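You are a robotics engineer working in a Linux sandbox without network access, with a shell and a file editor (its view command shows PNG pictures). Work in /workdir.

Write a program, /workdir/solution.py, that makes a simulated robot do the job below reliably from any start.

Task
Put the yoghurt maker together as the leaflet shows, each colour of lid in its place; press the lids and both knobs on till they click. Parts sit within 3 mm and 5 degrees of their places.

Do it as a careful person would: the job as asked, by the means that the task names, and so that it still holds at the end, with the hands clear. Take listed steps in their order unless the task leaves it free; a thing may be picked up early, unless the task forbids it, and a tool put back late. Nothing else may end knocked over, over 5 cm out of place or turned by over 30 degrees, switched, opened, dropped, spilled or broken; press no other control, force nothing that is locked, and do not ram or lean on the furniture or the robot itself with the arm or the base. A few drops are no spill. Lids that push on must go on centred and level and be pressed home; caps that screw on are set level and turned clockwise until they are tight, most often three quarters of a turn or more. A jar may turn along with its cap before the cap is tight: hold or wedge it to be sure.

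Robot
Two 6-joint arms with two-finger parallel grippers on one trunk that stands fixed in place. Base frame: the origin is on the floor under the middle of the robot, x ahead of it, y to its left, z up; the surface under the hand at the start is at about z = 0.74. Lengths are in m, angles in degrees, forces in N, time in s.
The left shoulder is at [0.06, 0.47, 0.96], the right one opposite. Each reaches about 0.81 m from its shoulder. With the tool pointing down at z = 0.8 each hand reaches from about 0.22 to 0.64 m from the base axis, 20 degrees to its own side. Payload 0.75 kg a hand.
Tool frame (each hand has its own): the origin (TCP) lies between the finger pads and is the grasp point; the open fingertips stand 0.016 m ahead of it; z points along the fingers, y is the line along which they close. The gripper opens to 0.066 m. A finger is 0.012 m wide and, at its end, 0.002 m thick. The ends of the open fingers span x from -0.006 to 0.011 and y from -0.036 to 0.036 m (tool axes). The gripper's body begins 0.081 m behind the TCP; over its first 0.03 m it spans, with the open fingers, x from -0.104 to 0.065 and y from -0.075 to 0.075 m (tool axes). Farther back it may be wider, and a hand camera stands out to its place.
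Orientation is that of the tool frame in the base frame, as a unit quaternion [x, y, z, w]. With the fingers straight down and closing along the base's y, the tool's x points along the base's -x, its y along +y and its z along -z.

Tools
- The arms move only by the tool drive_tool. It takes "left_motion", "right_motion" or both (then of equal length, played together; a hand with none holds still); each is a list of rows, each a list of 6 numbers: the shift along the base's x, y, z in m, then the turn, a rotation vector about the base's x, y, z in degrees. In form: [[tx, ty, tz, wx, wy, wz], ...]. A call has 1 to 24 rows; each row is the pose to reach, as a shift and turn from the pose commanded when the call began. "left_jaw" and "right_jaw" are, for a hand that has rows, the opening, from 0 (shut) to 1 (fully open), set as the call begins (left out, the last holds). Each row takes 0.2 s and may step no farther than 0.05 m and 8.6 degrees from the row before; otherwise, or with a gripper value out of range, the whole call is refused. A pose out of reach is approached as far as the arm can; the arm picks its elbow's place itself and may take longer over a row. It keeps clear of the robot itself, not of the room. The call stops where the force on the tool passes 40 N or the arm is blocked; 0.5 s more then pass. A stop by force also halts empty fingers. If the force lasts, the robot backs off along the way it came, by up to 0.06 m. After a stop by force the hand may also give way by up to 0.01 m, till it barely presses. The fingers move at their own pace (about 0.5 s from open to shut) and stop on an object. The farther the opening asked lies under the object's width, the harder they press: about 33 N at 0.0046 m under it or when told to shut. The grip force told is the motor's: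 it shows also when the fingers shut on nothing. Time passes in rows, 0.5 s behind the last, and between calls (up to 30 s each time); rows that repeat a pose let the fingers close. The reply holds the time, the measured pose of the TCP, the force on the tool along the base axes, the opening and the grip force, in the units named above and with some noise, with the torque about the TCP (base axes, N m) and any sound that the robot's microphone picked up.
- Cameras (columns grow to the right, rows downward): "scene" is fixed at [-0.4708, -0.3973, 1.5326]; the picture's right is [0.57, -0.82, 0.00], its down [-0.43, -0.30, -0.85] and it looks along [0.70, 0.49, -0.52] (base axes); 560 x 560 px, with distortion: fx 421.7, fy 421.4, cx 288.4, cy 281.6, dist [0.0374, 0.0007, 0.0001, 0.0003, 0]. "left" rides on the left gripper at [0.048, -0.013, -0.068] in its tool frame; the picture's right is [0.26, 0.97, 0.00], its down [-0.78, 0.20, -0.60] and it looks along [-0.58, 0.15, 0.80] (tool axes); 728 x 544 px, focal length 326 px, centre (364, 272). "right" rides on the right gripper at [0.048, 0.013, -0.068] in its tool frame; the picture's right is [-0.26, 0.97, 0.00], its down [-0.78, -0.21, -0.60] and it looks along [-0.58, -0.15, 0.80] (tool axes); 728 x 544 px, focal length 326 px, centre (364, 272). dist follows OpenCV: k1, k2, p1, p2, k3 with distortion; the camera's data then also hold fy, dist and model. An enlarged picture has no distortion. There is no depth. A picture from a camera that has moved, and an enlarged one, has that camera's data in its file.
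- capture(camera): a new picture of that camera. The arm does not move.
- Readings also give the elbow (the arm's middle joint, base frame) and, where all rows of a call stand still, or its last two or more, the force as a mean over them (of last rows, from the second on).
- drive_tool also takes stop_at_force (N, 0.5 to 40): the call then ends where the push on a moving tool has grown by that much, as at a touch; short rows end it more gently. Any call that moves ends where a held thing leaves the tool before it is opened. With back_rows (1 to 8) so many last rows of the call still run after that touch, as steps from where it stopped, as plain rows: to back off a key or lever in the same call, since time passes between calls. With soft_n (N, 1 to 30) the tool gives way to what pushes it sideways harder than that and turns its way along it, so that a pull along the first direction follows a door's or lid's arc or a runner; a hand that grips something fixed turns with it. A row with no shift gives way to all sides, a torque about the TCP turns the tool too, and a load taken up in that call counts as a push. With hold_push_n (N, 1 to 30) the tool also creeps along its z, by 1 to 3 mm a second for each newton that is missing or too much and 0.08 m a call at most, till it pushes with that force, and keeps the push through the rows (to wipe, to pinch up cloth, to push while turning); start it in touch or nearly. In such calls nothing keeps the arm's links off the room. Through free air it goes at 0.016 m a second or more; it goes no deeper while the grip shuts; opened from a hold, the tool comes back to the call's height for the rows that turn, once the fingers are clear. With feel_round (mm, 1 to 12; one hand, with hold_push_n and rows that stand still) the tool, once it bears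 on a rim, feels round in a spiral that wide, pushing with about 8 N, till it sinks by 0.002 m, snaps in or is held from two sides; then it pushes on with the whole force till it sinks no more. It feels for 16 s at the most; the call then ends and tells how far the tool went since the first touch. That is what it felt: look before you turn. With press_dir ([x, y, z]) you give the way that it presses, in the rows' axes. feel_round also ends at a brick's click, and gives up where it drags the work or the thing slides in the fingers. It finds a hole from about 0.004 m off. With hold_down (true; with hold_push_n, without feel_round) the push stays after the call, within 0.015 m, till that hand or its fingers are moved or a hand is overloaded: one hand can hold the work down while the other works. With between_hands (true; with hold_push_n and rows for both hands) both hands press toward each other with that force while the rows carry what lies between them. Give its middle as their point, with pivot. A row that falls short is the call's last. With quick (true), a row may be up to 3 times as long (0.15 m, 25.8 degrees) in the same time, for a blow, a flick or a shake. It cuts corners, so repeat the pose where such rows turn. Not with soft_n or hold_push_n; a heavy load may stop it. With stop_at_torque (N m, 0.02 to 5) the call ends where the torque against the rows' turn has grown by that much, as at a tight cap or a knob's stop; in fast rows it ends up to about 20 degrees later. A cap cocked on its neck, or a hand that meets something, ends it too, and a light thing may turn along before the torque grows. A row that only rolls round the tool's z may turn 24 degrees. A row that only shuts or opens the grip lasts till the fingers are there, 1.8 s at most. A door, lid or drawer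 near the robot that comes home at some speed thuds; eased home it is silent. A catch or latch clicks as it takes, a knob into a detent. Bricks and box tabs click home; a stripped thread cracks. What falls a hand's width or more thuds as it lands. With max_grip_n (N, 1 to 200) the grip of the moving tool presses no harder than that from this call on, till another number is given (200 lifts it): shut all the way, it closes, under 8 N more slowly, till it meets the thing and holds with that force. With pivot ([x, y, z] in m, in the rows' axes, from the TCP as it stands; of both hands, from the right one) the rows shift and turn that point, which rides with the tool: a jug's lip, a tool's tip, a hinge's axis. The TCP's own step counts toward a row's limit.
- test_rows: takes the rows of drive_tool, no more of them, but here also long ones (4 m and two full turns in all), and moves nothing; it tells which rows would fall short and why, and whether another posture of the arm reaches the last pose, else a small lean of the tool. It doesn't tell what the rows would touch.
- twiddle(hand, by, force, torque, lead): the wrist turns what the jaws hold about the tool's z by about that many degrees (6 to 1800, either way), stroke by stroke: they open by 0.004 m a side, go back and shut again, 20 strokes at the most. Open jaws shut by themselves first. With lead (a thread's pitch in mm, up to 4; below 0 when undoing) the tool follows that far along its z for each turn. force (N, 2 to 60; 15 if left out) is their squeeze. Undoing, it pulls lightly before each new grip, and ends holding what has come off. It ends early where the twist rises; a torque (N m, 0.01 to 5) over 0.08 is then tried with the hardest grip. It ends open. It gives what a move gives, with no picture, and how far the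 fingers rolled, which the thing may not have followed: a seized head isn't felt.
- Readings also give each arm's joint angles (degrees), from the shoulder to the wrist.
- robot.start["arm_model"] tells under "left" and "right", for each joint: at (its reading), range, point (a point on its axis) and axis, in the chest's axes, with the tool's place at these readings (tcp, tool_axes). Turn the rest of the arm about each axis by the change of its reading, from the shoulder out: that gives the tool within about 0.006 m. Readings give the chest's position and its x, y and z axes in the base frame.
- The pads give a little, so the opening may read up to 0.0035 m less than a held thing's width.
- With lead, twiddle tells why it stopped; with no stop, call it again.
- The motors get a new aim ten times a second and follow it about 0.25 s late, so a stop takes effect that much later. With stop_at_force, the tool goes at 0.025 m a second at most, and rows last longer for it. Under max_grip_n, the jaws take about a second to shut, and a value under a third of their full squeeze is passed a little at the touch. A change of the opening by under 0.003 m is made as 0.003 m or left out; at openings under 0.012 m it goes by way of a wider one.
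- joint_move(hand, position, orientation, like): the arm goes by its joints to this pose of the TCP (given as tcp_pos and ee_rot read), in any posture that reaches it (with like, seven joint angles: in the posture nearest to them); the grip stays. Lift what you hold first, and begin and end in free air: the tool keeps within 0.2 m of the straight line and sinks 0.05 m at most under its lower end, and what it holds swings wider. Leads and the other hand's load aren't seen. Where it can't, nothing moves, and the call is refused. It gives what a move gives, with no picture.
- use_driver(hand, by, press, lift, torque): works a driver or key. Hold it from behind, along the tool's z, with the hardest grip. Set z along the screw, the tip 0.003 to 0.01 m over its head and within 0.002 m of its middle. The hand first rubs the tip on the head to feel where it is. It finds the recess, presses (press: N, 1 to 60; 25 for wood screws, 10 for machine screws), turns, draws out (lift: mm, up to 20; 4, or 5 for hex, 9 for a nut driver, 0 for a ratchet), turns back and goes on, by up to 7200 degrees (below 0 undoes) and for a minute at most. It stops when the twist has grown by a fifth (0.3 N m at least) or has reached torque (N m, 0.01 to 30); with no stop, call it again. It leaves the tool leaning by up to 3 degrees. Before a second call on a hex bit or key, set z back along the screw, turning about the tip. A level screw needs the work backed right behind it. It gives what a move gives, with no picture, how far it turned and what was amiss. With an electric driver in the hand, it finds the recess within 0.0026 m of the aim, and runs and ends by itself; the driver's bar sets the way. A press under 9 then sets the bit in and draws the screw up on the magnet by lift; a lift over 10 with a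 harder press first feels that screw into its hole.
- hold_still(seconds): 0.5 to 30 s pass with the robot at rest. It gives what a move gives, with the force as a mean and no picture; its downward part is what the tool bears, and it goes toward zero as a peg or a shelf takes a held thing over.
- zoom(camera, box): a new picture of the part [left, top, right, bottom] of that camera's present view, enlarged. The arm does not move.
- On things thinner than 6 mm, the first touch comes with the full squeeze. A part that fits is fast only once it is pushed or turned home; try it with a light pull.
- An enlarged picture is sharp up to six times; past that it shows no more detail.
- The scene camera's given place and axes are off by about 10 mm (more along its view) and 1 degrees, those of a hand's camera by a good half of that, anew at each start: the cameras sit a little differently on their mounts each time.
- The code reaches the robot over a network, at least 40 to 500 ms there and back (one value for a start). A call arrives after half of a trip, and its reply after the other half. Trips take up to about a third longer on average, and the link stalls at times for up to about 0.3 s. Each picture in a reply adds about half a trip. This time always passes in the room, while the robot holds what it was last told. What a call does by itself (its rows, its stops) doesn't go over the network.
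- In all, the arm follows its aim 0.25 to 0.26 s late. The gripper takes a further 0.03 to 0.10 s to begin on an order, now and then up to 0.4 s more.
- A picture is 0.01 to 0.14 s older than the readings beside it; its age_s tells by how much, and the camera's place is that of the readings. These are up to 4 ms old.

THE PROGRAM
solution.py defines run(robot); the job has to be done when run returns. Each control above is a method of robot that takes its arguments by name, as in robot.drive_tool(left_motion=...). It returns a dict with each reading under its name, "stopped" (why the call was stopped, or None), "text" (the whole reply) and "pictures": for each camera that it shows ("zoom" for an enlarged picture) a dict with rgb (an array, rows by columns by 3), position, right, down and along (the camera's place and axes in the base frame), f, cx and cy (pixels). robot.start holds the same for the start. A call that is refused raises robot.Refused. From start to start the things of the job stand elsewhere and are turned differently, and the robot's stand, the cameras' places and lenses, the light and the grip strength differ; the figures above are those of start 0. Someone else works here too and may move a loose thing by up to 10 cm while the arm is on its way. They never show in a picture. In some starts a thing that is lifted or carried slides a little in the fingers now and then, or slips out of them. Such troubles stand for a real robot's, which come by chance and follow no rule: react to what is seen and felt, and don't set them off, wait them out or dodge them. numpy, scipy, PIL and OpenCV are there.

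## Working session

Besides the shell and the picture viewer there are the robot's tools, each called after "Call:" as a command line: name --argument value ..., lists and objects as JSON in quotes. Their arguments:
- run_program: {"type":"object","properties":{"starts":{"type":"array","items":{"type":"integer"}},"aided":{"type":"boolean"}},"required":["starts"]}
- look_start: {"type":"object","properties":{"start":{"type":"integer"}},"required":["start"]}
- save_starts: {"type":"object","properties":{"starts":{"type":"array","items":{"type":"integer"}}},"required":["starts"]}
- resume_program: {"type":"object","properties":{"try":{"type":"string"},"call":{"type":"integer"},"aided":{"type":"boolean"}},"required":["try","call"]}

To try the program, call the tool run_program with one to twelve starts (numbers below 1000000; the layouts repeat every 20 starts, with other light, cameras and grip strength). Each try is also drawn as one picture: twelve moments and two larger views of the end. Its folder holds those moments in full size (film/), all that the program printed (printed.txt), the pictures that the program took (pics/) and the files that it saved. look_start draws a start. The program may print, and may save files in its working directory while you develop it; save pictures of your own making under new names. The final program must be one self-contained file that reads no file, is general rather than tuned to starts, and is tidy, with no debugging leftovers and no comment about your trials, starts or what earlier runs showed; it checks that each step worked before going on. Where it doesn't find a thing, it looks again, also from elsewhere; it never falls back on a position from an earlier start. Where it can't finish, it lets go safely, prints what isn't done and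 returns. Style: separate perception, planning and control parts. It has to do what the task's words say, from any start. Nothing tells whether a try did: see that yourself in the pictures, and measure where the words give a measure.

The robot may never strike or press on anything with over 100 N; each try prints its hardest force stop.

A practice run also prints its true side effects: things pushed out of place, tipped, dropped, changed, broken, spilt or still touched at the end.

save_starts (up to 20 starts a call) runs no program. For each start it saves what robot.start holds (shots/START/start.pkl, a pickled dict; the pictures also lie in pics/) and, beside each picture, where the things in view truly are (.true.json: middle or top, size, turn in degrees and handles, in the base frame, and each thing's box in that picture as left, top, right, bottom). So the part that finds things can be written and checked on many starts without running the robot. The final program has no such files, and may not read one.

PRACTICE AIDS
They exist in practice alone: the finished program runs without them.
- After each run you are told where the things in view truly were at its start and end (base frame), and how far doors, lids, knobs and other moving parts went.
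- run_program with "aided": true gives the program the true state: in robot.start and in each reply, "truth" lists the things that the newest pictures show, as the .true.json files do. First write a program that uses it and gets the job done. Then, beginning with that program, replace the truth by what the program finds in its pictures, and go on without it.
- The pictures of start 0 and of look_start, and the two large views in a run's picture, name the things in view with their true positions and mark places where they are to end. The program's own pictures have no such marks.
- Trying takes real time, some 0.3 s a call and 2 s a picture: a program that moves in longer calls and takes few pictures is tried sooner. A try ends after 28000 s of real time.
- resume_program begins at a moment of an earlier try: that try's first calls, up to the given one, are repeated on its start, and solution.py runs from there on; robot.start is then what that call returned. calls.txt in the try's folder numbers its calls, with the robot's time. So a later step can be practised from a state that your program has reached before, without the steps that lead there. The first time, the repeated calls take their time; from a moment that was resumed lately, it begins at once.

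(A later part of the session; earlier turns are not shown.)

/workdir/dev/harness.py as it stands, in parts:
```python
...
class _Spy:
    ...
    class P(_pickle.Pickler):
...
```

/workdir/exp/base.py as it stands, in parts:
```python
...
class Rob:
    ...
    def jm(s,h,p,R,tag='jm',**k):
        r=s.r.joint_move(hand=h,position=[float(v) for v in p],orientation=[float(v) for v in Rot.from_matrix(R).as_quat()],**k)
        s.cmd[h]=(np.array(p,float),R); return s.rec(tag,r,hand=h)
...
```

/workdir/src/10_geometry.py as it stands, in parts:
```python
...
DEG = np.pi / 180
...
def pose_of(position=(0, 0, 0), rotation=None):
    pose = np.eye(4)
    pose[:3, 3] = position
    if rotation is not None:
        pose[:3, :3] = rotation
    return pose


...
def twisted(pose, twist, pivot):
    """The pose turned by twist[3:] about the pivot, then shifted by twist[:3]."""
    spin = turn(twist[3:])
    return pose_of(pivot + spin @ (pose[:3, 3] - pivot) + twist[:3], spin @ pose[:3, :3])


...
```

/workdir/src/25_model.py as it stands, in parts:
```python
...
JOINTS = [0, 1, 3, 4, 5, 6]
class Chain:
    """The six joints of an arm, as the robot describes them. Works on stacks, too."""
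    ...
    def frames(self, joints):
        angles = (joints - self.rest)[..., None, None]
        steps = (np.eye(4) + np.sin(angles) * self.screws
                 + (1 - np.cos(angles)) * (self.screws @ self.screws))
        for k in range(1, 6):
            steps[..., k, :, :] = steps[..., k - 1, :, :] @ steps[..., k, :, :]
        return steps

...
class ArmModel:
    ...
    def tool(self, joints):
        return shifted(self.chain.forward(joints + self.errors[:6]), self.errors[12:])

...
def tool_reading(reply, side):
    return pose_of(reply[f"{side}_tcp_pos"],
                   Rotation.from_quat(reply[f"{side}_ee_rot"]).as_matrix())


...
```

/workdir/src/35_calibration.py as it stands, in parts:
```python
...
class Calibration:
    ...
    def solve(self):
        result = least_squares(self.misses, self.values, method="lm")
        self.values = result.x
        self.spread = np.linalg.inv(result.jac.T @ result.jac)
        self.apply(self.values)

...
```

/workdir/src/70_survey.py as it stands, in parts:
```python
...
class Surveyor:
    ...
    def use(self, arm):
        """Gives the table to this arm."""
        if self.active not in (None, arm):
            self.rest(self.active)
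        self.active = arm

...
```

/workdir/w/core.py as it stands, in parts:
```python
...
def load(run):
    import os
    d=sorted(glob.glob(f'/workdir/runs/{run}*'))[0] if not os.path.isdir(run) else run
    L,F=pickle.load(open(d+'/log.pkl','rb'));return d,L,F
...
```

```bash
cd /workdir; sed -n '/=====/,$p' runs/013_start0/log.txt | cut -c1-220 | head -330
```

```text
[  58  102.8] ===== timer knob right tilt 12.00 from [ 329.7  -101.29  744.75] spot None
[  61  119.8] sighted 0.78 113 [1.32 0.9  0.85] 745.60 black
[  62  122.6] down True [ 0.42 -2.31 -1.48]
[  64  124.2] settled True [-0.9   0.22  0.37]
[  65  125.2] gripped 27.00 33.20 [ 5.23  1.21 20.4 ]
[  68  129.1] held 0.62 64 [ 0.35 -0.27  3.07  0.14  1.23 -0.  ] 26.70
[  68  129.1] base 0.71 547 [ 0.29 -0.18  0.11 -0.07 -0.03  0.09]
[  70  132.5] low [-1.32 -1.48  8.15]
[  75  136.4] settled True [-0.17 -0.76 12.94] 0.08
[  76  138.0] lowered True [1.02 1.76 6.47] 0.66 [1.7 2.3 4.2]
[  77  140.6]    >> drive_tool None ['heard: snap']
[  77  140.6] pressed [ 4.42  4.07 -6.32] 1.89 [ -8.7 -16.4  28.8]
[  81  144.6] base 0.70 1025 [ 0.38  0.33 -0.34 -0.02 -0.06 -0.62]
[  81  144.6] seated 0.85 22 [-0.46  0.07 -0.16] 1.08
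[  81  144.6] ===== jar 7 right tilt 0.00 from [ 470.19 -171.14  746.19] spot [ 0.33 -0.1   0.75]
[  83  148.6] sighted 0.82 286 [0.19 0.99 0.12] 746.31 terracotta
[  84  152.3] down True [ -5.97   0.67 -10.31]
[  87  154.8] settled True [ 0.17 -1.28  0.98]
[  88  156.3] gripped 44.80 33.30 [ 3.59  0.04 51.21]
[  91  160.1] held 0.84 305 [ 0.44 -0.1  -0.37  0.03  0.47 -0.  ] 44.80
[  93  163.4]    >> drive_tool stopped in row 5 (right hand): the force on the tool changed by as much as was asked; the commanded pose now lies on the row's line, as far along as the tool got ["stopped in row 5 (right h
[  93  163.4] put False [-3.38 -3.02  1.82] [ 0.1  1.9 -3.2]
[  95  165.4] ===== jar 7 left tilt 20.00 from [ 327.64 -103.41  745.6 ] spot None
[  98  174.0] sighted 0.84 235 [-0.7  -0.82  0.92] 746.52 terracotta
[  99  177.4] down True [1.76 0.41 1.06]
[ 104  181.3] settled True [0.17 0.85 1.15]
[ 105  182.8] gripped 44.80 32.50 [19.12 -1.15 49.67]
[ 108  187.2] held 0.80 204 [-1.34  0.19  0.12 -0.23 -0.34  0.  ] 44.80
[ 108  187.2] base 0.87 782 [-0.18  0.06 -0.21  0.   -0.01 -0.04]
[ 110  191.2] low [-0.55 -0.14 13.55]
[ 113  193.6] settled True [ 0.53 -0.32 14.15] 0.12
[ 114  195.5]    >> drive_tool stopped in row 4 (left hand): the force on the tool changed by as much as was asked; the commanded pose now lies on the row's line, as far along as the tool got ["stopped in row 4 (left han
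[ 114  195.5] lowered False [-0.62  0.59  8.74] 0.16 [-4.1  4.2 -1.6]
[ 115  198.3] pressed [ 0.64 -1.42 -0.54] 0.49 [-0.6  0.5  9.5]
[ 119  202.7] base 0.84 1120 [-0.07  0.08 -0.    0.   -0.03 -0.03]
[ 119  202.7] seated 0.79 133 [-0.81 -0.25  0.05] 0.32
[ 119  202.7] ===== jar 6 right tilt 20.00 from [ 469.7  -310.77  746.57] spot None
[ 122  210.0] sighted 0.76 254 [0.12 1.01 0.7 ] 747.27 terracotta
[ 123  213.6] down True [-5.08 -1.94 -3.29]
[ 125  215.3] settled True [0.93 0.78 0.93]
[ 126  216.8] gripped 45.10 32.60 [16.38  0.19 50.29]
[ 129  221.8] held 0.72 223 [-0.95  0.04  0.54 -0.52  0.06 -0.  ] 45.10
[ 129  221.8] base 0.76 361 [ 0.09 -0.1  -0.68 -0.02  0.04  0.12]
[ 131  225.1] low [-1.52 -0.83 12.62]
[ 139  231.7] settled False [ 1.01  0.17 17.42] 0.39
[ 140  233.7] lowered True [0.8  0.25 1.04] 0.34 [-2.4 -2.1  2.2]
[ 144  237.5] base 0.60 756 [-0.08 -0.17  0.06 -0.01  0.07  0.  ]
[ 144  237.5] seated 0.76 161 [ 0.41  0.17 -0.32] 0.11
[ 144  237.5] ===== jar 2 right tilt nan from [ 469.94 -241.32  746.16] spot [ 0.33 -0.1   0.75]
[ 146  241.9] sighted 0.82 271 [0.32 1.46 0.73] 746.89 terracotta
[ 147  245.7] down True [1.43 0.49 1.89]
[ 148  246.5] settled True [ 0.26 -0.13  0.78]
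[ 149  248.0] gripped 45.10 33.40 [ 3.19  0.09 51.21]
[ 152  252.4] held 0.81 289 [-0.65 -0.16  0.21  0.05  0.18  0.  ] 45.10
[ 154  256.2]    >> drive_tool stopped in row 6 (right hand): the force on the tool changed by as much as was asked; the commanded pose now lies on the row's line, as far along as the tool got ["stopped in row 6 (right h
[ 154  256.2] put False [-0.35 -0.32  0.17] [2.5 4.2 2.3]
[ 156  258.5] ===== jar 2 left tilt 20.00 from [ 330.68 -100.71  745.6 ] spot None
[ 159  266.8] sighted 0.84 234 [-0.69 -0.6   0.73] 746.33 terracotta
[ 160  270.3] down True [ 0.34 -0.07  1.27]
[ 161  271.1] settled True [0.77 0.14 0.47]
[ 162  272.6] gripped 45.10 32.60 [18.4   0.84 50.77]
[ 165  277.4] held 0.78 201 [-1.18  0.36  0.14 -0.12 -0.06 -0.  ] 45.10
[ 165  277.4] base 0.89 696 [ 0.01  0.08 -0.12  0.02  0.   -0.08]
[ 167  281.5] low [ 1.05 -0.2  16.68]
[ 175  287.8] settled False [-1.29  0.08 13.66] 0.24
[ 176  289.8] lowered True [ 0.3  -0.44  1.59] 0.58 [ 0.5 -0.2  2.3]
[ 177  292.4] pressed [ 1.47 -1.26 -0.69] 1.02 [-2.4  0.   6.3]
[ 181  296.8] base 0.85 1118 [ 0.27 -0.02  0.05 -0.01 -0.03 -0.04]
[ 181  296.8] seated 0.82 134 [-0.55  0.16  0.11] 0.22
[ 181  296.8] ===== jar 1 right tilt 0.00 from [ 540.21 -171.72  744.84] spot [ 0.33 -0.1   0.75]
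[ 184  305.1] sighted 0.85 306 [0.06 1.54 1.63] 746.46 terracotta
[ 185  308.5] down True [2.46 1.18 3.73]
[ 189  312.1] settled True [0.61 0.8  0.07]
[ 190  313.5] gripped 43.70 33.00 [ 3.64  0.42 54.13]
[ 193  317.9] held 0.80 274 [-0.98  0.09 -1.   -0.23  0.23 -0.  ] 43.70
[ 195  322.3]    >> drive_tool stopped in row 8 (right hand): the force on the tool changed by as much as was asked; the commanded pose now lies on the row's line, as far along as the tool got ["stopped in row 8 (right h
[ 195  322.3] put False [-0.11 -0.19 -0.47] [-2.8 -3.   0. ]
[ 197  324.7] ===== jar 1 left tilt 20.00 from [ 329.88 -101.5   746.33] spot None
[ 200  332.8] sighted 0.84 236 [-1.11 -0.96 -0.11] 746.22 terracotta
[ 201  336.2] down True [-0.68 -0.51 -0.95]
[ 201  336.2] settled True [-0.68 -0.51 -0.95]
[ 202  337.7] gripped 44.00 33.00 [18.84 -0.46 51.37]
[ 205  342.3] held 0.76 192 [-0.26 -0.17 -0.45  0.19  0.25  0.  ] 44.00
[ 205  342.3] base 0.86 647 [-0.16 -0.1   0.28 -0.02 -0.03 -0.  ]
[ 207  346.2] low [-1.48  0.08 14.74]
[ 213  351.1] settled True [-0.51 -0.14 14.93] 0.05
[ 214  353.4]    >> drive_tool stopped in row 6 (left hand): the force on the tool changed by as much as was asked; the commanded pose now lies on the row's line, as far along as the tool got ["stopped in row 6 (left han
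[ 214  353.4] lowered False [-1.05  0.64  8.03] 0.11 [-3.   3.1 -1.3]
[ 215  356.0] pressed [ 1.98 -0.96 -0.15] 0.92 [-2.2  2.5 10.8]
[ 219  360.6] base 0.80 1141 [ 0.13  0.01  0.04  0.03 -0.01 -0.02]
[ 219  360.6] seated 0.85 148 [ 0.05 -0.02  0.19] 0.55
[ 219  360.6] ===== jar 5 right tilt 16.00 from [ 539.7  -311.2   745.66] spot None
[ 222  367.7] sighted 0.79 269 [0.59 1.91 1.11] 746.77 terracotta
[ 223  371.2] down True [-1.78 -0.42 -0.2 ]
[ 225  372.8] settled True [0.49 0.18 0.97]
[ 226  374.3] gripped 45.10 33.40 [14.02  0.4  50.88]
[ 229  379.5] held 0.78 249 [ 0.1  -0.05 -0.25 -0.1   0.09  0.  ] 45.10
[ 229  379.5] base 0.72 291 [-0.12 -0.14  0.27 -0.01  0.02  0.09]
[ 231  383.1] low [-1.51  0.57 13.84]
[ 239  389.5] settled False [ 0.74  1.67 17.47] 0.33
[ 240  392.1]    >> drive_tool stopped in row 7 (right hand): the force on the tool changed by as much as was asked; the commanded pose now lies on the row's line, as far along as the tool got ["stopped in row 7 (right h
[ 240  392.1] lowered False [ 4.51  3.39 11.33] 1.45 [-4.7 -6.4 -0.9]
[ 241  409.9]    >> drive_tool None ['the right tool went since the first touch: [-0.0005, -0.0011, -0.0012]']
[ 241  409.9] felt [ 7.09  6.26 10.36] 3.49 [-3.  -5.   5.5]
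[ 245  413.5] base 0.50 761 [-0.13  0.08  0.07 -0.01  0.1   0.02]
[ 245  413.5] seated 0.40 103 [-3.54 -1.19 -0.07] 7.58
[ 245  413.5] ===== jar 3 right tilt nan from [ 539.73 -240.99  745.7 ] spot [ 0.33 -0.1   0.75]
[ 247  418.1] sighted 0.78 272 [0.52 0.93 0.89] 746.59 terracotta
[ 248  421.6] down True [4.41 2.34 5.15]
[ 253  425.8] settled True [-0.11 -0.77 -0.86]
[ 254  426.8] gripped 45.10 33.60 [ 4.27 -1.34 55.18]
[ 257  431.3] held 0.81 291 [-1.27 -0.11 -2.02 -0.02  0.17  0.  ] 45.10
[ 259  435.2]    >> drive_tool stopped in row 7 (right hand): the force on the tool changed by as much as was asked; the commanded pose now lies on the row's line, as far along as the tool got ["stopped in row 7 (right h
[ 259  435.2] put False [-2.9  -1.18 -0.39] [3.7 4.6 1.8]
[ 261  437.6] ===== jar 3 left tilt 20.00 from [ 327.08 -102.49  746.33] spot None
[ 264  445.8] sighted 0.84 235 [-0.75 -0.91  0.15] 746.48 terracotta
[ 265  449.3] down True [-0.26  1.18  0.61]
[ 265  449.3] settled True [-0.26  1.18  0.61]
[ 266  450.8] gripped 45.10 33.20 [19.06  0.03 50.06]
[ 269  455.6] held 0.81 211 [-0.44  0.05  0.04 -0.09  0.04 -0.  ] 45.10
[ 269  455.6] base 0.71 505 [-0.1   0.19  0.03 -0.   -0.01 -0.08]
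[ 271  459.4] low [-1.12  0.88 15.  ]
[ 279  465.6] settled False [ 0.76 -1.02 16.5 ] 0.34
[ 280  467.8] lowered True [ 0.52 -0.01 -0.3 ] 0.56 [-3.4  3.9  4.1]
[ 284  472.2] base 0.68 954 [ 0.41 -0.02  0.05 -0.08 -0.01 -0.01]
[ 284  472.2] seated 0.85 171 [-0.84  0.82  0.12] 0.39
[ 284  472.2] ===== jar 4 right tilt 32.00 from [ 693.27 -214.48  741.34] spot None
[ 287  480.3] sighted 0.74 214 [ 2.64  1.2  -0.39] 740.94 terracotta
[ 288  484.1] down True [-0.25 -0.18  1.38]
[ 289  484.9] settled True [-0.05 -0.68 -0.01]
[ 290  486.4] gripped 45.10 32.90 [26.83 -0.85 47.46]
[ 293  491.8] held 0.68 201 [-0.28 -0.1  -0.33 -0.11  0.26 -0.  ] 45.10
[ 293  491.8] base 0.63 188 [-0.68 -0.16 -0.39 -0.02  0.02  0.09]
[ 295  496.3] low [-0.18  2.47 18.1 ]
[ 303  503.2] settled False [ 1.3  -0.79 15.23] 0.52
[ 304  505.4] lowered True [ 0.35 -0.1   1.34] 0.45 [-3.  -3.5  3.1]
[ 308  509.8] base 0.51 624 [-0.01 -0.13 -0.31 -0.01  0.03 -0.03]
[ 308  509.8] seated 0.60 40 [-0.13 -0.02 -1.52] 2.52
[ 308  509.8] ===== blue lid on jar 7 right tilt 0.00 from [ 329.21 -311.14  747.79] spot [ 0.33 -0.1   0.75]
[ 310  515.0] sighted 0.65 154 [ 0.93  0.72 -0.31] 747.48 blue
[ 311  517.9] down True [1.96 0.96 0.19]
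[ 317  523.1] settled False [-1.97 -1.12 -0.86]
[ 318  524.6] gripped 47.80 33.20 [ 5.04  0.14 19.25]
[ 321  529.0] held 0.86 198 [-0.46 -0.02  0.86 -0.18  0.13  0.  ] 47.80
[ 323  532.6]    >> drive_tool stopped in row 5 (right hand): the force on the tool changed by as much as was asked; the commanded pose now lies on the row's line, as far along as the tool got ["stopped in row 5 (right h
[ 323  532.6] put False [-0.58 -0.99 -0.25] [0.9 2.1 2.2]
[ 325  535.4] ===== blue lid on jar 7 left tilt 20.00 from [ 329.41 -102.31  746.33] spot None
[ 328  543.8] sighted 0.93 191 [-1.02 -0.24  0.43] 746.76 blue
[ 329  546.5] down True [-0.43  0.63 -0.89]
[ 329  546.5] settled True [-0.43  0.63 -0.89]
[ 330  548.0] gripped 48.10 33.00 [ 7.89 -0.03 19.44]
[ 333  552.8] held 0.94 148 [-0.72  0.12  0.24 -0.01 -0.11  0.  ] 48.10
[ 333  552.8] base 0.61 612 [ 0.77  0.6  -0.04  0.02  0.07  0.01]
[ 335  556.5] low [-0.93  3.06 10.16]
[ 340  560.7] settled True [-0.01 -0.77 14.48] 0.26
[ 341  562.7] lowered True [ 0.5  -0.56  5.49] 0.65 [ 2.7 -1.7  2.5]
[ 342  565.3] pressed [ 12.55 -11.63   0.96] 5.62 [-5.4  6.1 22.7]
[ 346  569.1] base 0.60 746 [-0.   -0.04 -0.39  0.02 -0.14 -0.25]
[ 346  569.1] seated 0.79 100 [0.17 0.54 0.59] 0.24
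[ 346  569.1] ===== red lid on jar 6 right tilt 20.00 from [ 400.11 -100.27  746.33] spot None
[ 349  577.4] sighted 0.87 208 [ 0.47  0.02 -0.23] 746.10 red
[ 350  580.3] down True [-0.52  0.07 -0.19]
[ 350  580.3] settled True [-0.52  0.07 -0.19]
[ 351  581.8] gripped 47.50 33.10 [ 7.84  0.07 18.87]
[ 354  585.5] held 0.92 191 [-0.96  0.04  0.45 -0.53  0.5   0.  ] 47.50
[ 354  585.5] base 0.50 314 [ 0.34  0.   -0.7   0.01 -0.03  0.06]
[ 356  588.9] low [ 1.14  1.63 14.15]
[ 364  595.2] settled False [ 0.79  1.04 17.17] 0.35
[ 365  596.4]    >> drive_tool stopped in row 2 (right hand): the force on the tool changed by as much as was asked; the commanded pose now lies on the row's line, as far along as the tool got ["stopped in row 2 (right h
[ 365  596.4] lowered False [ 1.14  1.33 16.66] 0.45 [ 0.9  1.1 -0.7]
[ 366  615.3]    >> drive_tool None ['the right tool went since the first touch: [-0.0006, -0.0004, -0.004]']
[ 366  615.3] felt [3.68 3.91 0.1 ] 2.91 [1.2 0.7 9.8]
[ 370  619.1] base 0.44 528 [-0.29  0.07 -0.09 -0.04  0.06  0.73]
[ 370  619.1] seated 0.72 112 [-0.08  0.53  0.99] 0.73
[ 370  619.1] ===== yellow lid on jar 2 right tilt 0.00 from [ 399.99 -170.71  746.88] spot [ 0.33 -0.1   0.75]
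[ 372  623.6] sighted 0.71 167 [0.42 0.34 0.38] 747.26 yellow
[ 373  626.7] down True [3.07 4.23 2.25]
[ 378  630.6] settled True [ 0.29 -1.36  0.05]
[ 379  632.3] gripped 47.50 32.90 [ 4.   -0.41 19.04]
[ 382  635.9] held 0.87 200 [-0.3  -0.19  0.5   0.49  0.41  0.  ] 47.50
[ 384  639.4]    >> drive_tool stopped in row 5 (right hand): the force on the tool changed by as much as was asked; the commanded pose now lies on the row's line, as far along as the tool got ["stopped in row 5 (right h
[ 384  639.4] put False [1.38 0.87 4.06] [2.5 4.4 0.6]
[ 386  642.1] ===== yellow lid on jar 2 left tilt 16.00 from [332.4  -99.52 745.6 ] spot None
[ 389  650.6] sighted 0.88 191 [-1.06 -0.28  0.98] 746.58 yellow
[ 390  653.1] down True [0.31 1.07 1.08]
[ 390  653.1] settled True [0.31 1.07 1.08]
[ 391  654.6] gripped 47.00 32.90 [ 7.6   0.02 18.17]
[ 394  659.6] held 0.96 153 [-1.47  0.18 -0.14 -0.24 -0.17  0.  ] 47.00
[ 394  659.6] base 0.56 586 [-0.17  0.14  0.27 -0.22  0.12 -0.02]
[ 396  663.2] low [ 1.47  0.72 15.41]
[ 404  669.7] settled False [ 0.38  0.67 11.21] 0.19
[ 405  671.8]    >> drive_tool stopped in row 5 (left hand): the force on the tool changed by as much as was asked; the commanded pose now lies on the row's line, as far along as the tool got ["stopped in row 5 (left han
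[ 405  671.8] lowered False [-1.49  0.27  1.31] 0.18 [ 3.1 -2.8 -1.5]
[ 406  674.4]    >> drive_tool None ['heard: snap']
[ 406  674.4] pressed [11.11 -8.79  1.06] 4.19 [-2.8  2.2 23.7]
[ 410  678.3] base 0.63 833 [-0.04 -0.11  0.17 -0.29  0.02 -0.22]
[ 410  678.3] seated 0.78 113 [-0.13  0.37 -0.11] 0.03
[ 410  678.3] ===== white lid on jar 1 right tilt 0.00 from [ 399.52 -240.77  747.3 ] spot [ 0.33 -0.1   0.75]
[ 413  686.2] sighted 0.77 189 [0.83 0.46 0.09] 747.39 white
[ 414  688.7] down True [ 0.53 -1.27  0.56]
[ 414  688.7] settled True [ 0.53 -1.27  0.56]
[ 415  690.2] gripped 47.80 32.90 [ 3.16 -1.42 17.53]
[ 418  694.2] held 0.88 200 [-0.42 -0.08  0.53  0.23  0.57  0.  ] 47.80
[ 420  697.9]    >> drive_tool stopped in row 6 (right hand): the force on the tool changed by as much as was asked; the commanded pose now lies on the row's line, as far along as the tool got ["stopped in row 6 (right h
[ 420  697.9] put False [ 0.07  0.27 -0.02] [0.7 3.7 2.3]
[ 422  700.7] ===== white lid on jar 1 left tilt 16.00 from [331.41 -99.53 746.58] spot None
[ 425  709.0] sighted 0.91 192 [-1.36 -0.45  0.03] 746.60 white
[ 426  711.6] down True [-0.86  0.69 -0.4 ]
[ 426  711.6] settled True [-0.86  0.69 -0.4 ]
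[ 427  713.1] gripped 47.80 33.10 [ 8.16 -0.74 19.32]
[ 430  717.6] held 0.93 158 [-1.36  0.09  0.04 -0.12  0.03  0.  ] 47.80
[ 430  717.6] base 0.58 625 [ 0.52 -0.31 -0.03 -0.15  0.08  0.34]
[ 432  721.2] low [ 1.26  1.9  11.86]
[ 439  726.7] settled True [-0.24 -0.31 13.27] 0.28
[ 440  727.9]    >> drive_tool stopped in row 2 (left hand): the force on the tool changed by as much as was asked; the commanded pose now lies on the row's line, as far along as the tool got ["stopped in row 2 (left han
[ 440  727.9] lowered False [ 1.43 -0.01 13.26] 0.31 [ 2.1 -1.8 -0.6]
[ 441  746.7]    >> drive_tool None ['the left tool went since the first touch: [0.0033, -0.0014, -0.0005]']
[ 441  746.7] felt [ 6.34 -3.88  1.36] 1.75 [ 2.2 -2.6 11.7]
[ 445  751.1] base 0.59 809 [-0.04 -0.12  0.41 -0.13  0.07 -0.09]
[ 445  751.1] seated 0.87 139 [0.18 0.51 1.74] 0.10
[ 445  751.1] ===== blue lid on jar 5 right tilt 16.00 from [ 399.82 -310.41  746.5 ] spot None
[ 448  758.1] sighted 0.87 211 [0.24 0.33 0.15] 746.65 blue
[ 449  760.9] down True [-1.7  -1.17 -0.41]
[ 452  763.4] settled True [ 0.44 -0.39  0.1 ]
[ 453  764.9] gripped 47.80 32.40 [ 6.44  0.63 19.74]
[ 456  770.0] held 0.86 195 [-0.56 -0.02 -0.42 -0.11  0.22  0.  ] 47.80
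[ 456  770.0] base 0.51 316 [-0.28 -0.11 -0.06  0.    0.04 -0.56]
[ 458  773.4] low [ 0.02  0.27 14.84]
[ 458  773.4] settled True [ 0.02  0.27 14.84] 0.08
[ 459  775.2] lowered True [ 2.7   3.04 10.12] 1.56 [ 3.5  4.6 14.1]
[ 460  787.8]    >> drive_tool None ['the right tool went since the first touch: [0.0016, -0.0085, -0.0022]']
[ 460  787.8] felt [ 4.41 -5.3   7.77] 2.30 [ 0.8 -0.1 11.6]
[ 464  791.2] base 0.46 597 [-0.11  0.23  0.16 -0.12  0.04  0.52]
[ 464  791.2] seated 0.31 36 [-0.91 -3.07 -4.53] 1.69
[ 464  791.2] ===== red lid on jar 3 right tilt 0.00 from [ 329.8  -171.11  746.48] spot [ 0.33 -0.1   0.75]
[ 466  795.5] sighted 0.64 147 [ 0.56 -0.14  0.13] 746.61 red
[ 467  798.7] down True [1.03 0.56 1.68]
[ 473  803.5] settled False [-1.58 -0.78 -1.15]
[ 474  805.0] gripped 47.50 32.70 [ 4.25  0.32 19.76]
[ 477  808.4] held 0.85 194 [-0.12 -0.1   0.37  0.18  0.46  0.  ] 47.50
[ 479  812.1]    >> drive_tool stopped in row 5 (right hand): the force on the tool changed by as much as was asked; the commanded pose now lies on the row's line, as far along as the tool got ["stopped in row 5 (right h
[ 479  812.1] put False [-1.33  2.   -1.  ] [2.4 3.2 2.2]
[ 481  814.8] ===== red lid on jar 3 left tilt 16.00 from [328.72 -97.98 746.6 ] spot None
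[ 484  823.2] sighted 0.87 181 [-1.25 -0.69 -0.05] 746.56 red
[ 485  825.9] down True [-0.95  1.82 -1.35]
[ 486  826.7] settled True [-1.29  0.75 -0.25]
[ 487  828.2] gripped 47.50 32.80 [ 6.31 -1.29 18.78]
[ 490  833.0] held 0.96 157 [-0.18  0.23 -0.04 -0.17 -0.42 -0.  ] 47.50
[ 490  833.0] base 0.61 582 [ 0.21  0.03  0.27 -0.07  0.01 -0.08]
[ 492  836.3] low [-0.43  0.53 14.05]
[ 492  836.3] settled True [-0.43  0.53 14.05] 0.15
[ 493  838.1] lowered True [1.17 0.26 0.75] 0.42 [-1.2  1.3  6.8]
[ 494  840.7]    >> drive_tool None ['heard: snap']
[ 494  840.7] pressed [ 14.36 -10.7   -2.19] 4.67 [-4.6  3.3 27.2]
[ 498  844.5] base 0.63 837 [ 0.14 -0.2  -0.3  -0.29 -0.04 -0.57]
[ 498  844.5] seated 0.80 134 [-0.46  0.46 -0.  ] 0.40
[ 498  844.5] ===== yellow lid on jar 4 right tilt 0.00 from [ 329.93 -240.63  746.5 ] spot [ 0.33 -0.1   0.75]
[ 501  852.1] sighted 0.71 173 [0.05 0.05 0.48] 746.98 yellow
[ 502  854.8] down True [2.46 2.28 2.04]
[ 503  855.6] settled True [-0.03  0.8   0.55]
[ 504  857.1] gripped 47.50 33.50 [ 2.7   1.15 18.41]
[ 507  861.2] held 0.56 124 [-0.51  0.09  3.87  0.99 -4.   -0.  ] 47.50
[ 509  864.7] put True [ 1.4   1.24 -0.61] [-3.  -5.4  7.9]
[ 511  867.3] ===== yellow lid on jar 4 left tilt 16.00 from [328.88 -97.43 746.56] spot None
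[ 514  875.6] sighted 0.89 189 [-0.77 -0.54  0.16] 746.72 yellow
[ 515  878.1] down True [-0.67  2.36 -0.09]
[ 517  879.7] settled True [0.1  0.46 0.01]
[ 518  881.2] gripped 47.30 33.10 [ 2.41 -0.47 20.31]
[ 521  885.8] held 0.94 153 [ 3.49  0.14 -1.26 -0.3   0.82 -0.  ] 47.30
[ 521  885.8] base 0.62 600 [-0.09  0.04 -0.35 -0.22  0.01 -0.06]
[ 523  889.2] low [-0.35  1.27 13.55]
[ 527  892.3] settled True [-0.58  0.2  12.84] 0.24
[ 528  894.2] lowered True [ 0.05 -0.15  1.35] 0.63 [ 1.4 -0.3  4.2]
[ 529  896.8]    >> drive_tool None ['heard: snap']
[ 529  896.8] pressed [11.4  -9.16  0.95] 4.70 [-7.7  9.9 28.7]
[ 533  900.8] base 0.62 809 [-0.09 -0.2   0.08 -0.18 -0.11  0.18]
[ 533  900.8] seated 0.80 144 [-0.42  0.49  0.17] 0.34
[ 533  900.8] ===== dome left tilt 8.00 from [475.44 342.9  737.55] spot None
[ 535  904.7] sighted 0.69 236 [0.39 0.16 0.13] 737.68 clear
[ 536  907.4] down True [-1.24 -2.43 -0.36]
[ 542  912.1] settled False [0.74 1.77 0.34]
[ 543  913.1] gripped 7.00 32.60 [12.26  0.65 77.66]
[ 546  917.7] held 0.60 120 [-1.03  0.52  0.56 -0.39 -0.73  0.  ] 7.00
[ 546  917.7] base 0.53 621 [-0.04  0.42 -0.08 -0.15 -0.01  0.04]
[ 548  921.2] low [-0.35 -1.22 11.66]
[ 549  922.0] settled True [ 0.1  -0.08 10.66] 0.01
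[ 550  924.2]    >> drive_tool stopped in row 5 (left hand): the force on the tool changed by as much as was asked; the commanded pose now lies on the row's line, as far along as the tool got ["stopped in row 5 (left han
[ 550  924.2] lowered False [ 1.72  0.58 -2.34] 0.11 [ 5.8 -6.4  1.8]
[ 554  928.2] base 0.52 789 [-0.01 -0.1   0.02 -0.22  0.    0.04]
[ 554  928.2] seated 0.85 162 [ 1.19  1.3  -1.98] 0.63
[ 554  928.2] ===== dome knob right tilt 4.00 from [ 470.16 -101.18  745.82] spot [ 0.33 -0.1   0.75]
[ 557  937.2] sighted 0.88 145 [-0.48  0.99  0.84] 746.66 green
[ 558  939.9] down True [1.69 1.99 2.7 ]
[ 560  941.5] settled True [-0.48  0.24  0.48]
[ 561  942.5] gripped 30.50 33.00 [ 2.93 -0.59 25.45]
[ 564  946.6] held 0.82 126 [ 0.92 -0.08  0.36  0.08  0.56  0.  ] 30.50
[ 566  950.4]    >> drive_tool stopped in row 6 (right hand): the force on the tool changed by as much as was asked; the commanded pose now lies on the row's line, as far along as the tool got ["stopped in row 6 (right h
[ 566  950.4] put False [-2.03 -2.89  2.13] [-0.8 -1.8 -3.3]
[ 568  953.0] ===== dome knob left tilt 20.00 from [ 326.08 -100.86  746.72] spot None
[ 571  961.3] sighted 0.93 136 [-4.53 -1.44 -0.2 ] 746.52 green
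[ 572  964.2] down True [-1.93  1.57 -1.05]
[ 573  965.0] settled True [0.47 0.48 0.76]
[ 574  966.5] gripped 30.20 33.00 [ 8.42  1.63 25.89]
[ 577  971.5] held 0.92 97 [-0.84  0.11 -0.42  0.23 -0.01 -0.  ] 30.20
[ 577  971.5] base 0.50 543 [-0.08  0.4  -0.2  -0.13  0.05  0.01]
[ 579  975.5] low [-0.4   0.49 12.82]
[ 579  975.5] settled True [-0.4   0.49 12.82] 0.31
[ 580  977.6]    >> drive_tool stopped in row 5 (left hand): the force on the tool changed by as much as was asked; the commanded pose now lies on the row's line, as far along as the tool got ["stopped in row 5 (left han
[ 580  977.6] lowered False [ 1.53 -0.79  0.65] 0.66 [-1.1  0.5  0.3]
[ 581  980.1]    >> drive_tool None ['heard: snap']
[ 581  980.1] pressed [ 5.16 -4.47 -2.62] 3.01 [-13.9  12.1  28.1]
[ 585  984.8] base 0.51 640 [ 0.53 -0.45  0.07 -0.13  0.05  0.16]
[ 585  984.8] seated 0.90 104 [ 1.67 -1.45 -0.31] 0.10
[ 587  989.7] real 1061.58 cpu 79.25
```

```bash
cd /workdir; cat w/play2.py; python3 - <<'E'
import sys;sys.path.insert(0,'w')
from core import *
d,L,F=load('013')
for n in (240,241,341,342,343,405,406,407,493,494,495,529):
    print(n,L[n]['name'],{k:(v if 'motion' not in k else len(v)) for k,v in L[n]['k'].items()})
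    r=L[n]['r'];s='left' if 'left_motion' in L[n]['k'] else 'right'
    print('   ',r[s+'_opening'],r[s+'_grip_force'],r[s+'_wrist_force'],r[s+'_wrist_torque'],r[s+'_joint angles'])
print(L[342]['r']['text'])
print(L[342]['r'].keys())
E
```

```text
from core import *
def seq(run,side):
    d,L,F=load(run);st=L[0]['r'];ch=Chain(st,side)
    def jo(r):return ch.solve(tool_reading(r,side),np.radians(r[f'{side}_joint angles'])[JOINTS])
    cmd=tool_reading(st,side);qc=jo(st);q=qc;out=[]
    for n,e in enumerate(L):
        if e['name']!='drive_tool' or side+'_motion' not in e['k']:continue
        row=np.array(e['k'][side+'_motion'][-1])*np.repeat([1,DEG],3)
        cmd=twisted(cmd,row,cmd[:3,3]);q1=jo(e['r']);qc1=ch.solve(cmd,q1)
        out.append((n,len(e['k'][side+'_motion']),(qc1-qc)/DEG,(q1-q)/DEG,(qc1-q1)/DEG));q,qc=q1,qc1
    return out
if __name__=='__main__':
  for n,rows,dc,dq,u in seq(sys.argv[1],sys.argv[2]):
    if n>=int(sys.argv[3]):print(f'{n:3d} {rows:2d} dc',np.round(dc,2),'dq',np.round(dq,2),'u',np.round(u,2))
240 drive_tool {'stop_at_force': 9, 'right_motion': 7}
    0.0451 33.1 [-4.7, -6.4, -0.9] [0.15, -0.06, -0.04] [55.0, 53.8, 0.0, 49.1, -3.2, 59.7, -1.0]
241 drive_tool {'hold_push_n': 5, 'press_dir': [0, 0, -1], 'feel_round': 4, 'right_motion': 3}
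    0.0451 32.3 [-3.0, -5.0, 5.5] [0.21, -0.18, -0.03] [54.9, 52.6, 0.0, 52.0, -3.2, 55.9, -1.0]
341 drive_tool {'stop_at_force': 9, 'left_motion': 6}
    0.0481 32.1 [2.7, -1.7, 2.5] [0.05, 0.11, -0.07] [42.2, 55.1, 0.0, 43.9, -0.7, 60.6, 1.2]
342 drive_tool {'hold_push_n': 28, 'press_dir': [0, 0, -1], 'left_motion': 10}
    0.0478 33.1 [-5.4, 6.1, 22.7] [0.07, 0.06, -0.02] [42.2, 55.3, 0.0, 45.7, -0.8, 53.7, 1.3]
343 drive_tool {'left_jaw': 0.9242424242424242, 'left_motion': 1}
    0.0605 0.1 [4.0, -0.9, 10.0] [-0.32, 0.6, -0.07] [41.4, 57.3, 0.0, 46.7, -0.8, 53.5, 1.9]
405 drive_tool {'stop_at_force': 9, 'left_motion': 5}
    0.047 33.2 [3.1, -2.8, -1.5] [-0.15, -0.08, -0.02] [37.5, 47.0, 0.0, 59.7, 0.0, 57.5, 1.3]
406 drive_tool {'hold_push_n': 28, 'press_dir': [0, 0, -1], 'left_motion': 10}
    0.047 33.0 [-2.8, 2.2, 23.7] [0.14, 0.14, 0.03] [37.5, 47.3, 0.0, 60.2, -0.2, 52.3, 1.8]
407 drive_tool {'left_jaw': 0.9242424242424242, 'left_motion': 1}
    0.0608 0.0 [4.4, -1.0, 8.3] [-0.2, 0.46, 0.01] [36.7, 49.3, 0.0, 61.3, -0.1, 51.7, 2.1]
493 drive_tool {'stop_at_force': 9, 'left_motion': 6}
    0.0475 33.2 [-1.2, 1.3, 6.8] [0.18, 0.14, 0.09] [38.1, 34.6, 0.0, 82.8, 0.7, 46.8, 0.7]
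494 drive_tool {'hold_push_n': 28, 'press_dir': [0, 0, -1], 'left_motion': 10}
    0.0467 29.2 [-4.6, 3.3, 27.2] [0.17, 0.16, 0.0] [38.3, 35.5, 0.0, 82.8, 0.6, 41.5, 0.7]
495 drive_tool {'left_jaw': 0.9242424242424242, 'left_motion': 1}
    0.0602 0.0 [0.9, 0.1, 11.4] [0.03, 0.16, 0.17] [37.7, 37.8, 0.0, 83.4, 0.5, 41.5, 0.9]
529 drive_tool {'hold_push_n': 28, 'press_dir': [0, 0, -1], 'left_motion': 10}
    0.047 32.7 [-7.7, 9.9, 28.7] [0.18, 0.08, 0.0] [46.5, 31.4, 0.0, 89.7, -6.8, 38.9, 18.9]
t: 565.3
left_tcp_pos: [0.551, 0.0281, 0.8439]
left_ee_rot: [0.343, 0.913, -0.076, 0.206]
left_wrist_force: [-5.4, 6.1, 22.7]
left_mean force: [-0.1, 0.56, 16.0]
left_wrist_torque: [0.07, 0.06, -0.02]
left_opening: 0.0478
left_grip_force: 33.1
left_joint angles: [42.2, 55.3, 0.0, 45.7, -0.8, 53.7, 1.3]
left_elbow: [0.2681, 0.2823, 1.0821]
right_tcp_pos: [0.3198, -0.412, 0.986]
right_ee_rot: [-0.157, 0.987, -0.021, 0.011]
right_wrist_force: [2.3, 0.9, -1.0]
right_mean force: [2.8, 1.19, -0.7]
right_wrist_torque: [0.03, -0.06, -0.05]
right_opening: 0.061
right_grip_force: 0.0
right_joint angles: [14.5, -16.3, 0.0, 121.6, -2.7, 73.7, -2.9]
right_elbow: [0.0339, -0.477, 1.2651]
left joints allow a turn about the tool's z of: [170.0, -170.0]
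chest position: [-0.0005, -0.0001, 0.96]
chest axes: [[1.0, 0.0, 0.0005], [0.0, 1.0, -0.0001], [-0.0005, 0.0001, 1.0]]
dict_keys(['stopped', 'text', 't', 'left_tcp_pos', 'left_ee_rot', 'left_wrist_force', 'left_mean force', 'left_wrist_torque', 'left_opening', 'left_grip_force', 'left_joint angles', 'left_elbow', 'right_tcp_pos', 'right_ee_rot', 'right_wrist_force', 'right_mean force', 'right_wrist_torque', 'right_opening', 'right_grip_force', 'right_joint angles', 'right_elbow', "left joints allow a turn about the tool's z of", 'chest position', 'chest axes', 'truth', 'pictures'])
```

```bash
cd /workdir; cat > w/stiff.py <<'E'
from core import *
def jac(ch,q):
    fr=ch.frames(q);tool=fr[5]@ch.tool
    ax=(fr[:,:3,:3]@ch.axes[...,None])[...,0];pt=(fr[:,:3,:3]@ch.points[...,None])[...,0]+fr[:,:3,3]
    return np.c_[np.cross(ax,tool[:3,3]-pt),ax]   # rows: joints
def seq(run,side):
    d,L,F=load(run);st=L[0]['r'];ch=Chain(st,side)
    def jo(r):return ch.solve(tool_reading(r,side),np.radians(r[f'{side}_joint angles'])[JOINTS])
    cmd=tool_reading(st,side);qc=jo(st);q=qc;out=[];valid=True
    for n,e in enumerate(L):
        if e['name']=='joint_move' and e['k']['hand']==side:
            cmd=pose_of(e['k']['position'],Rotation.from_quat(e['k']['orientation']).as_matrix());valid=True;q=jo(e['r']);qc=ch.solve(cmd,q);continue
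        if e['name']!='drive_tool' or side+'_motion' not in e['k']:continue
        if e['r']['stopped'] or 'hold_push_n' in e['k']:valid=False
        row=np.array(e['k'][side+'_motion'][-1])*np.repeat([1,DEG],3)
        cmd=twisted(cmd,row,cmd[:3,3]);q1=jo(e['r']);qc1=ch.solve(cmd,q1)
        W=np.r_[e['r'][side+'_wrist_force'],e['r'][side+'_wrist_torque']]
        out.append(dict(n=n,valid=valid,rows=len(e['k'][side+'_motion']),dc=(qc1-qc)/DEG,dq=(q1-q)/DEG,u=(qc1-q1)/DEG,tau=jac(ch,q1)@W,q=q1/DEG));q,qc=q1,qc1
    return out
if __name__=='__main__':
    import matplotlib;matplotlib.use('Agg');import matplotlib.pyplot as P
    fig,ax=P.subplots(4,6,figsize=(20,13))
    for r,(run,side) in enumerate([('013','right'),('013','left'),('010','left'),('010','right')]):
        S=[s for s in seq(run,side) if s['valid']];print(run,side,len(S))
        if not S:continue
        u=np.array([s['u'] for s in S]);t=np.array([s['tau'] for s in S]);dc=np.array([s['dc'] for s in S])
        for j in range(6):
            ax[r,j].scatter(u[:,j],t[:,j],c=np.clip(dc[:,j],-1,1),cmap='coolwarm',s=14);ax[r,j].set_title(f'{run} {side} j{j}');ax[r,j].grid()
    P.tight_layout();P.savefig('w/a.png',dpi=70)
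E
rm -f w/a.png; python3 w/stiff.py
```

```text
Traceback (most recent call last):
  File "/workdir/w/stiff.py", line 21, in <module>
    import matplotlib;matplotlib.use('Agg');import matplotlib.pyplot as P
    ^^^^^^^^^^^^^^^^^
ModuleNotFoundError: No module named 'matplotlib'
```

```bash
cd /workdir; cat > w/plot.py <<'E'
import numpy as np,cv2
def panel(x,y,c=None,title='',W=330,H=260,line=False,xl=None,yl=None):
    im=np.full((H,W,3),255,np.uint8);x=np.asarray(x,float);y=np.asarray(y,float)
    def lim(v):a,b=v.min(),v.max();p=(b-a)*.07+1e-9;return a-p,b+p
    x0,x1=xl or lim(x);y0,y1=yl or lim(y)
    px=lambda v:int(35+(v-x0)/(x1-x0)*(W-40));py=lambda v:int(H-18-(v-y0)/(y1-y0)*(H-36))
    def ticks(a,b):
        s=10**np.floor(np.log10((b-a)/2));s*=[k for k in(1,2,5,10) if (b-a)/(s*k)<8][0];return np.arange(np.ceil(a/s),np.floor(b/s)+1)*s
    for t in ticks(x0,x1):cv2.line(im,(px(t),16),(px(t),H-18),(215,)*3 if abs(t)>1e-9 else (120,)*3);cv2.putText(im,f'{t:.3g}',(px(t)-10,H-5),0,.35,(0,0,0))
    for t in ticks(y0,y1):cv2.line(im,(35,py(t)),(W,py(t)),(215,)*3 if abs(t)>1e-9 else (120,)*3);cv2.putText(im,f'{t:.3g}',(1,py(t)+3),0,.35,(0,0,0))
    c=np.zeros(len(x)) if c is None else np.clip(c,-1,1)
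    for k,(a,b,v) in enumerate(zip(x,y,c)):
        cv2.circle(im,(px(a),py(b)),2,(int(-min(v,0)*255),40,int(max(v,0)*255)),-1)
        if line and k:cv2.line(im,(px(x[k-1]),py(y[k-1])),(px(a),py(b)),(150,150,150))
    cv2.putText(im,title,(40,12),0,.45,(0,0,0));return im
def grid(rows,path='/workdir/w/a.png'):cv2.imwrite(path,np.vstack([np.hstack(r) for r in rows]))
E
python3 - <<'E'
s=open('/workdir/w/stiff.py').read()
i=s.index("if __name__")
s=s[:i]+'''if __name__=='__main__':
    from plot import *
    R=[]
    for r,(run,side) in enumerate([('013','right'),('013','left'),('010','left'),('010','right')]):
        S=[s for s in seq(run,side) if s['valid']];print(run,side,len(S))
        if not S:continue
        u=np.array([s['u'] for s in S]);t=np.array([s['tau'] for s in S]);dc=np.array([s['dc'] for s in S])
        R.append([panel(u[:,j],t[:,j],dc[:,j],f'{run} {side} j{j}',300,250) for j in range(6)])
    grid(R)
'''
open('/workdir/w/stiff.py','w').write(s)
E
rm -f w/a.png; python3 w/stiff.py
```

```text
013 right 32
013 left 30
010 left 135
010 right 129
```

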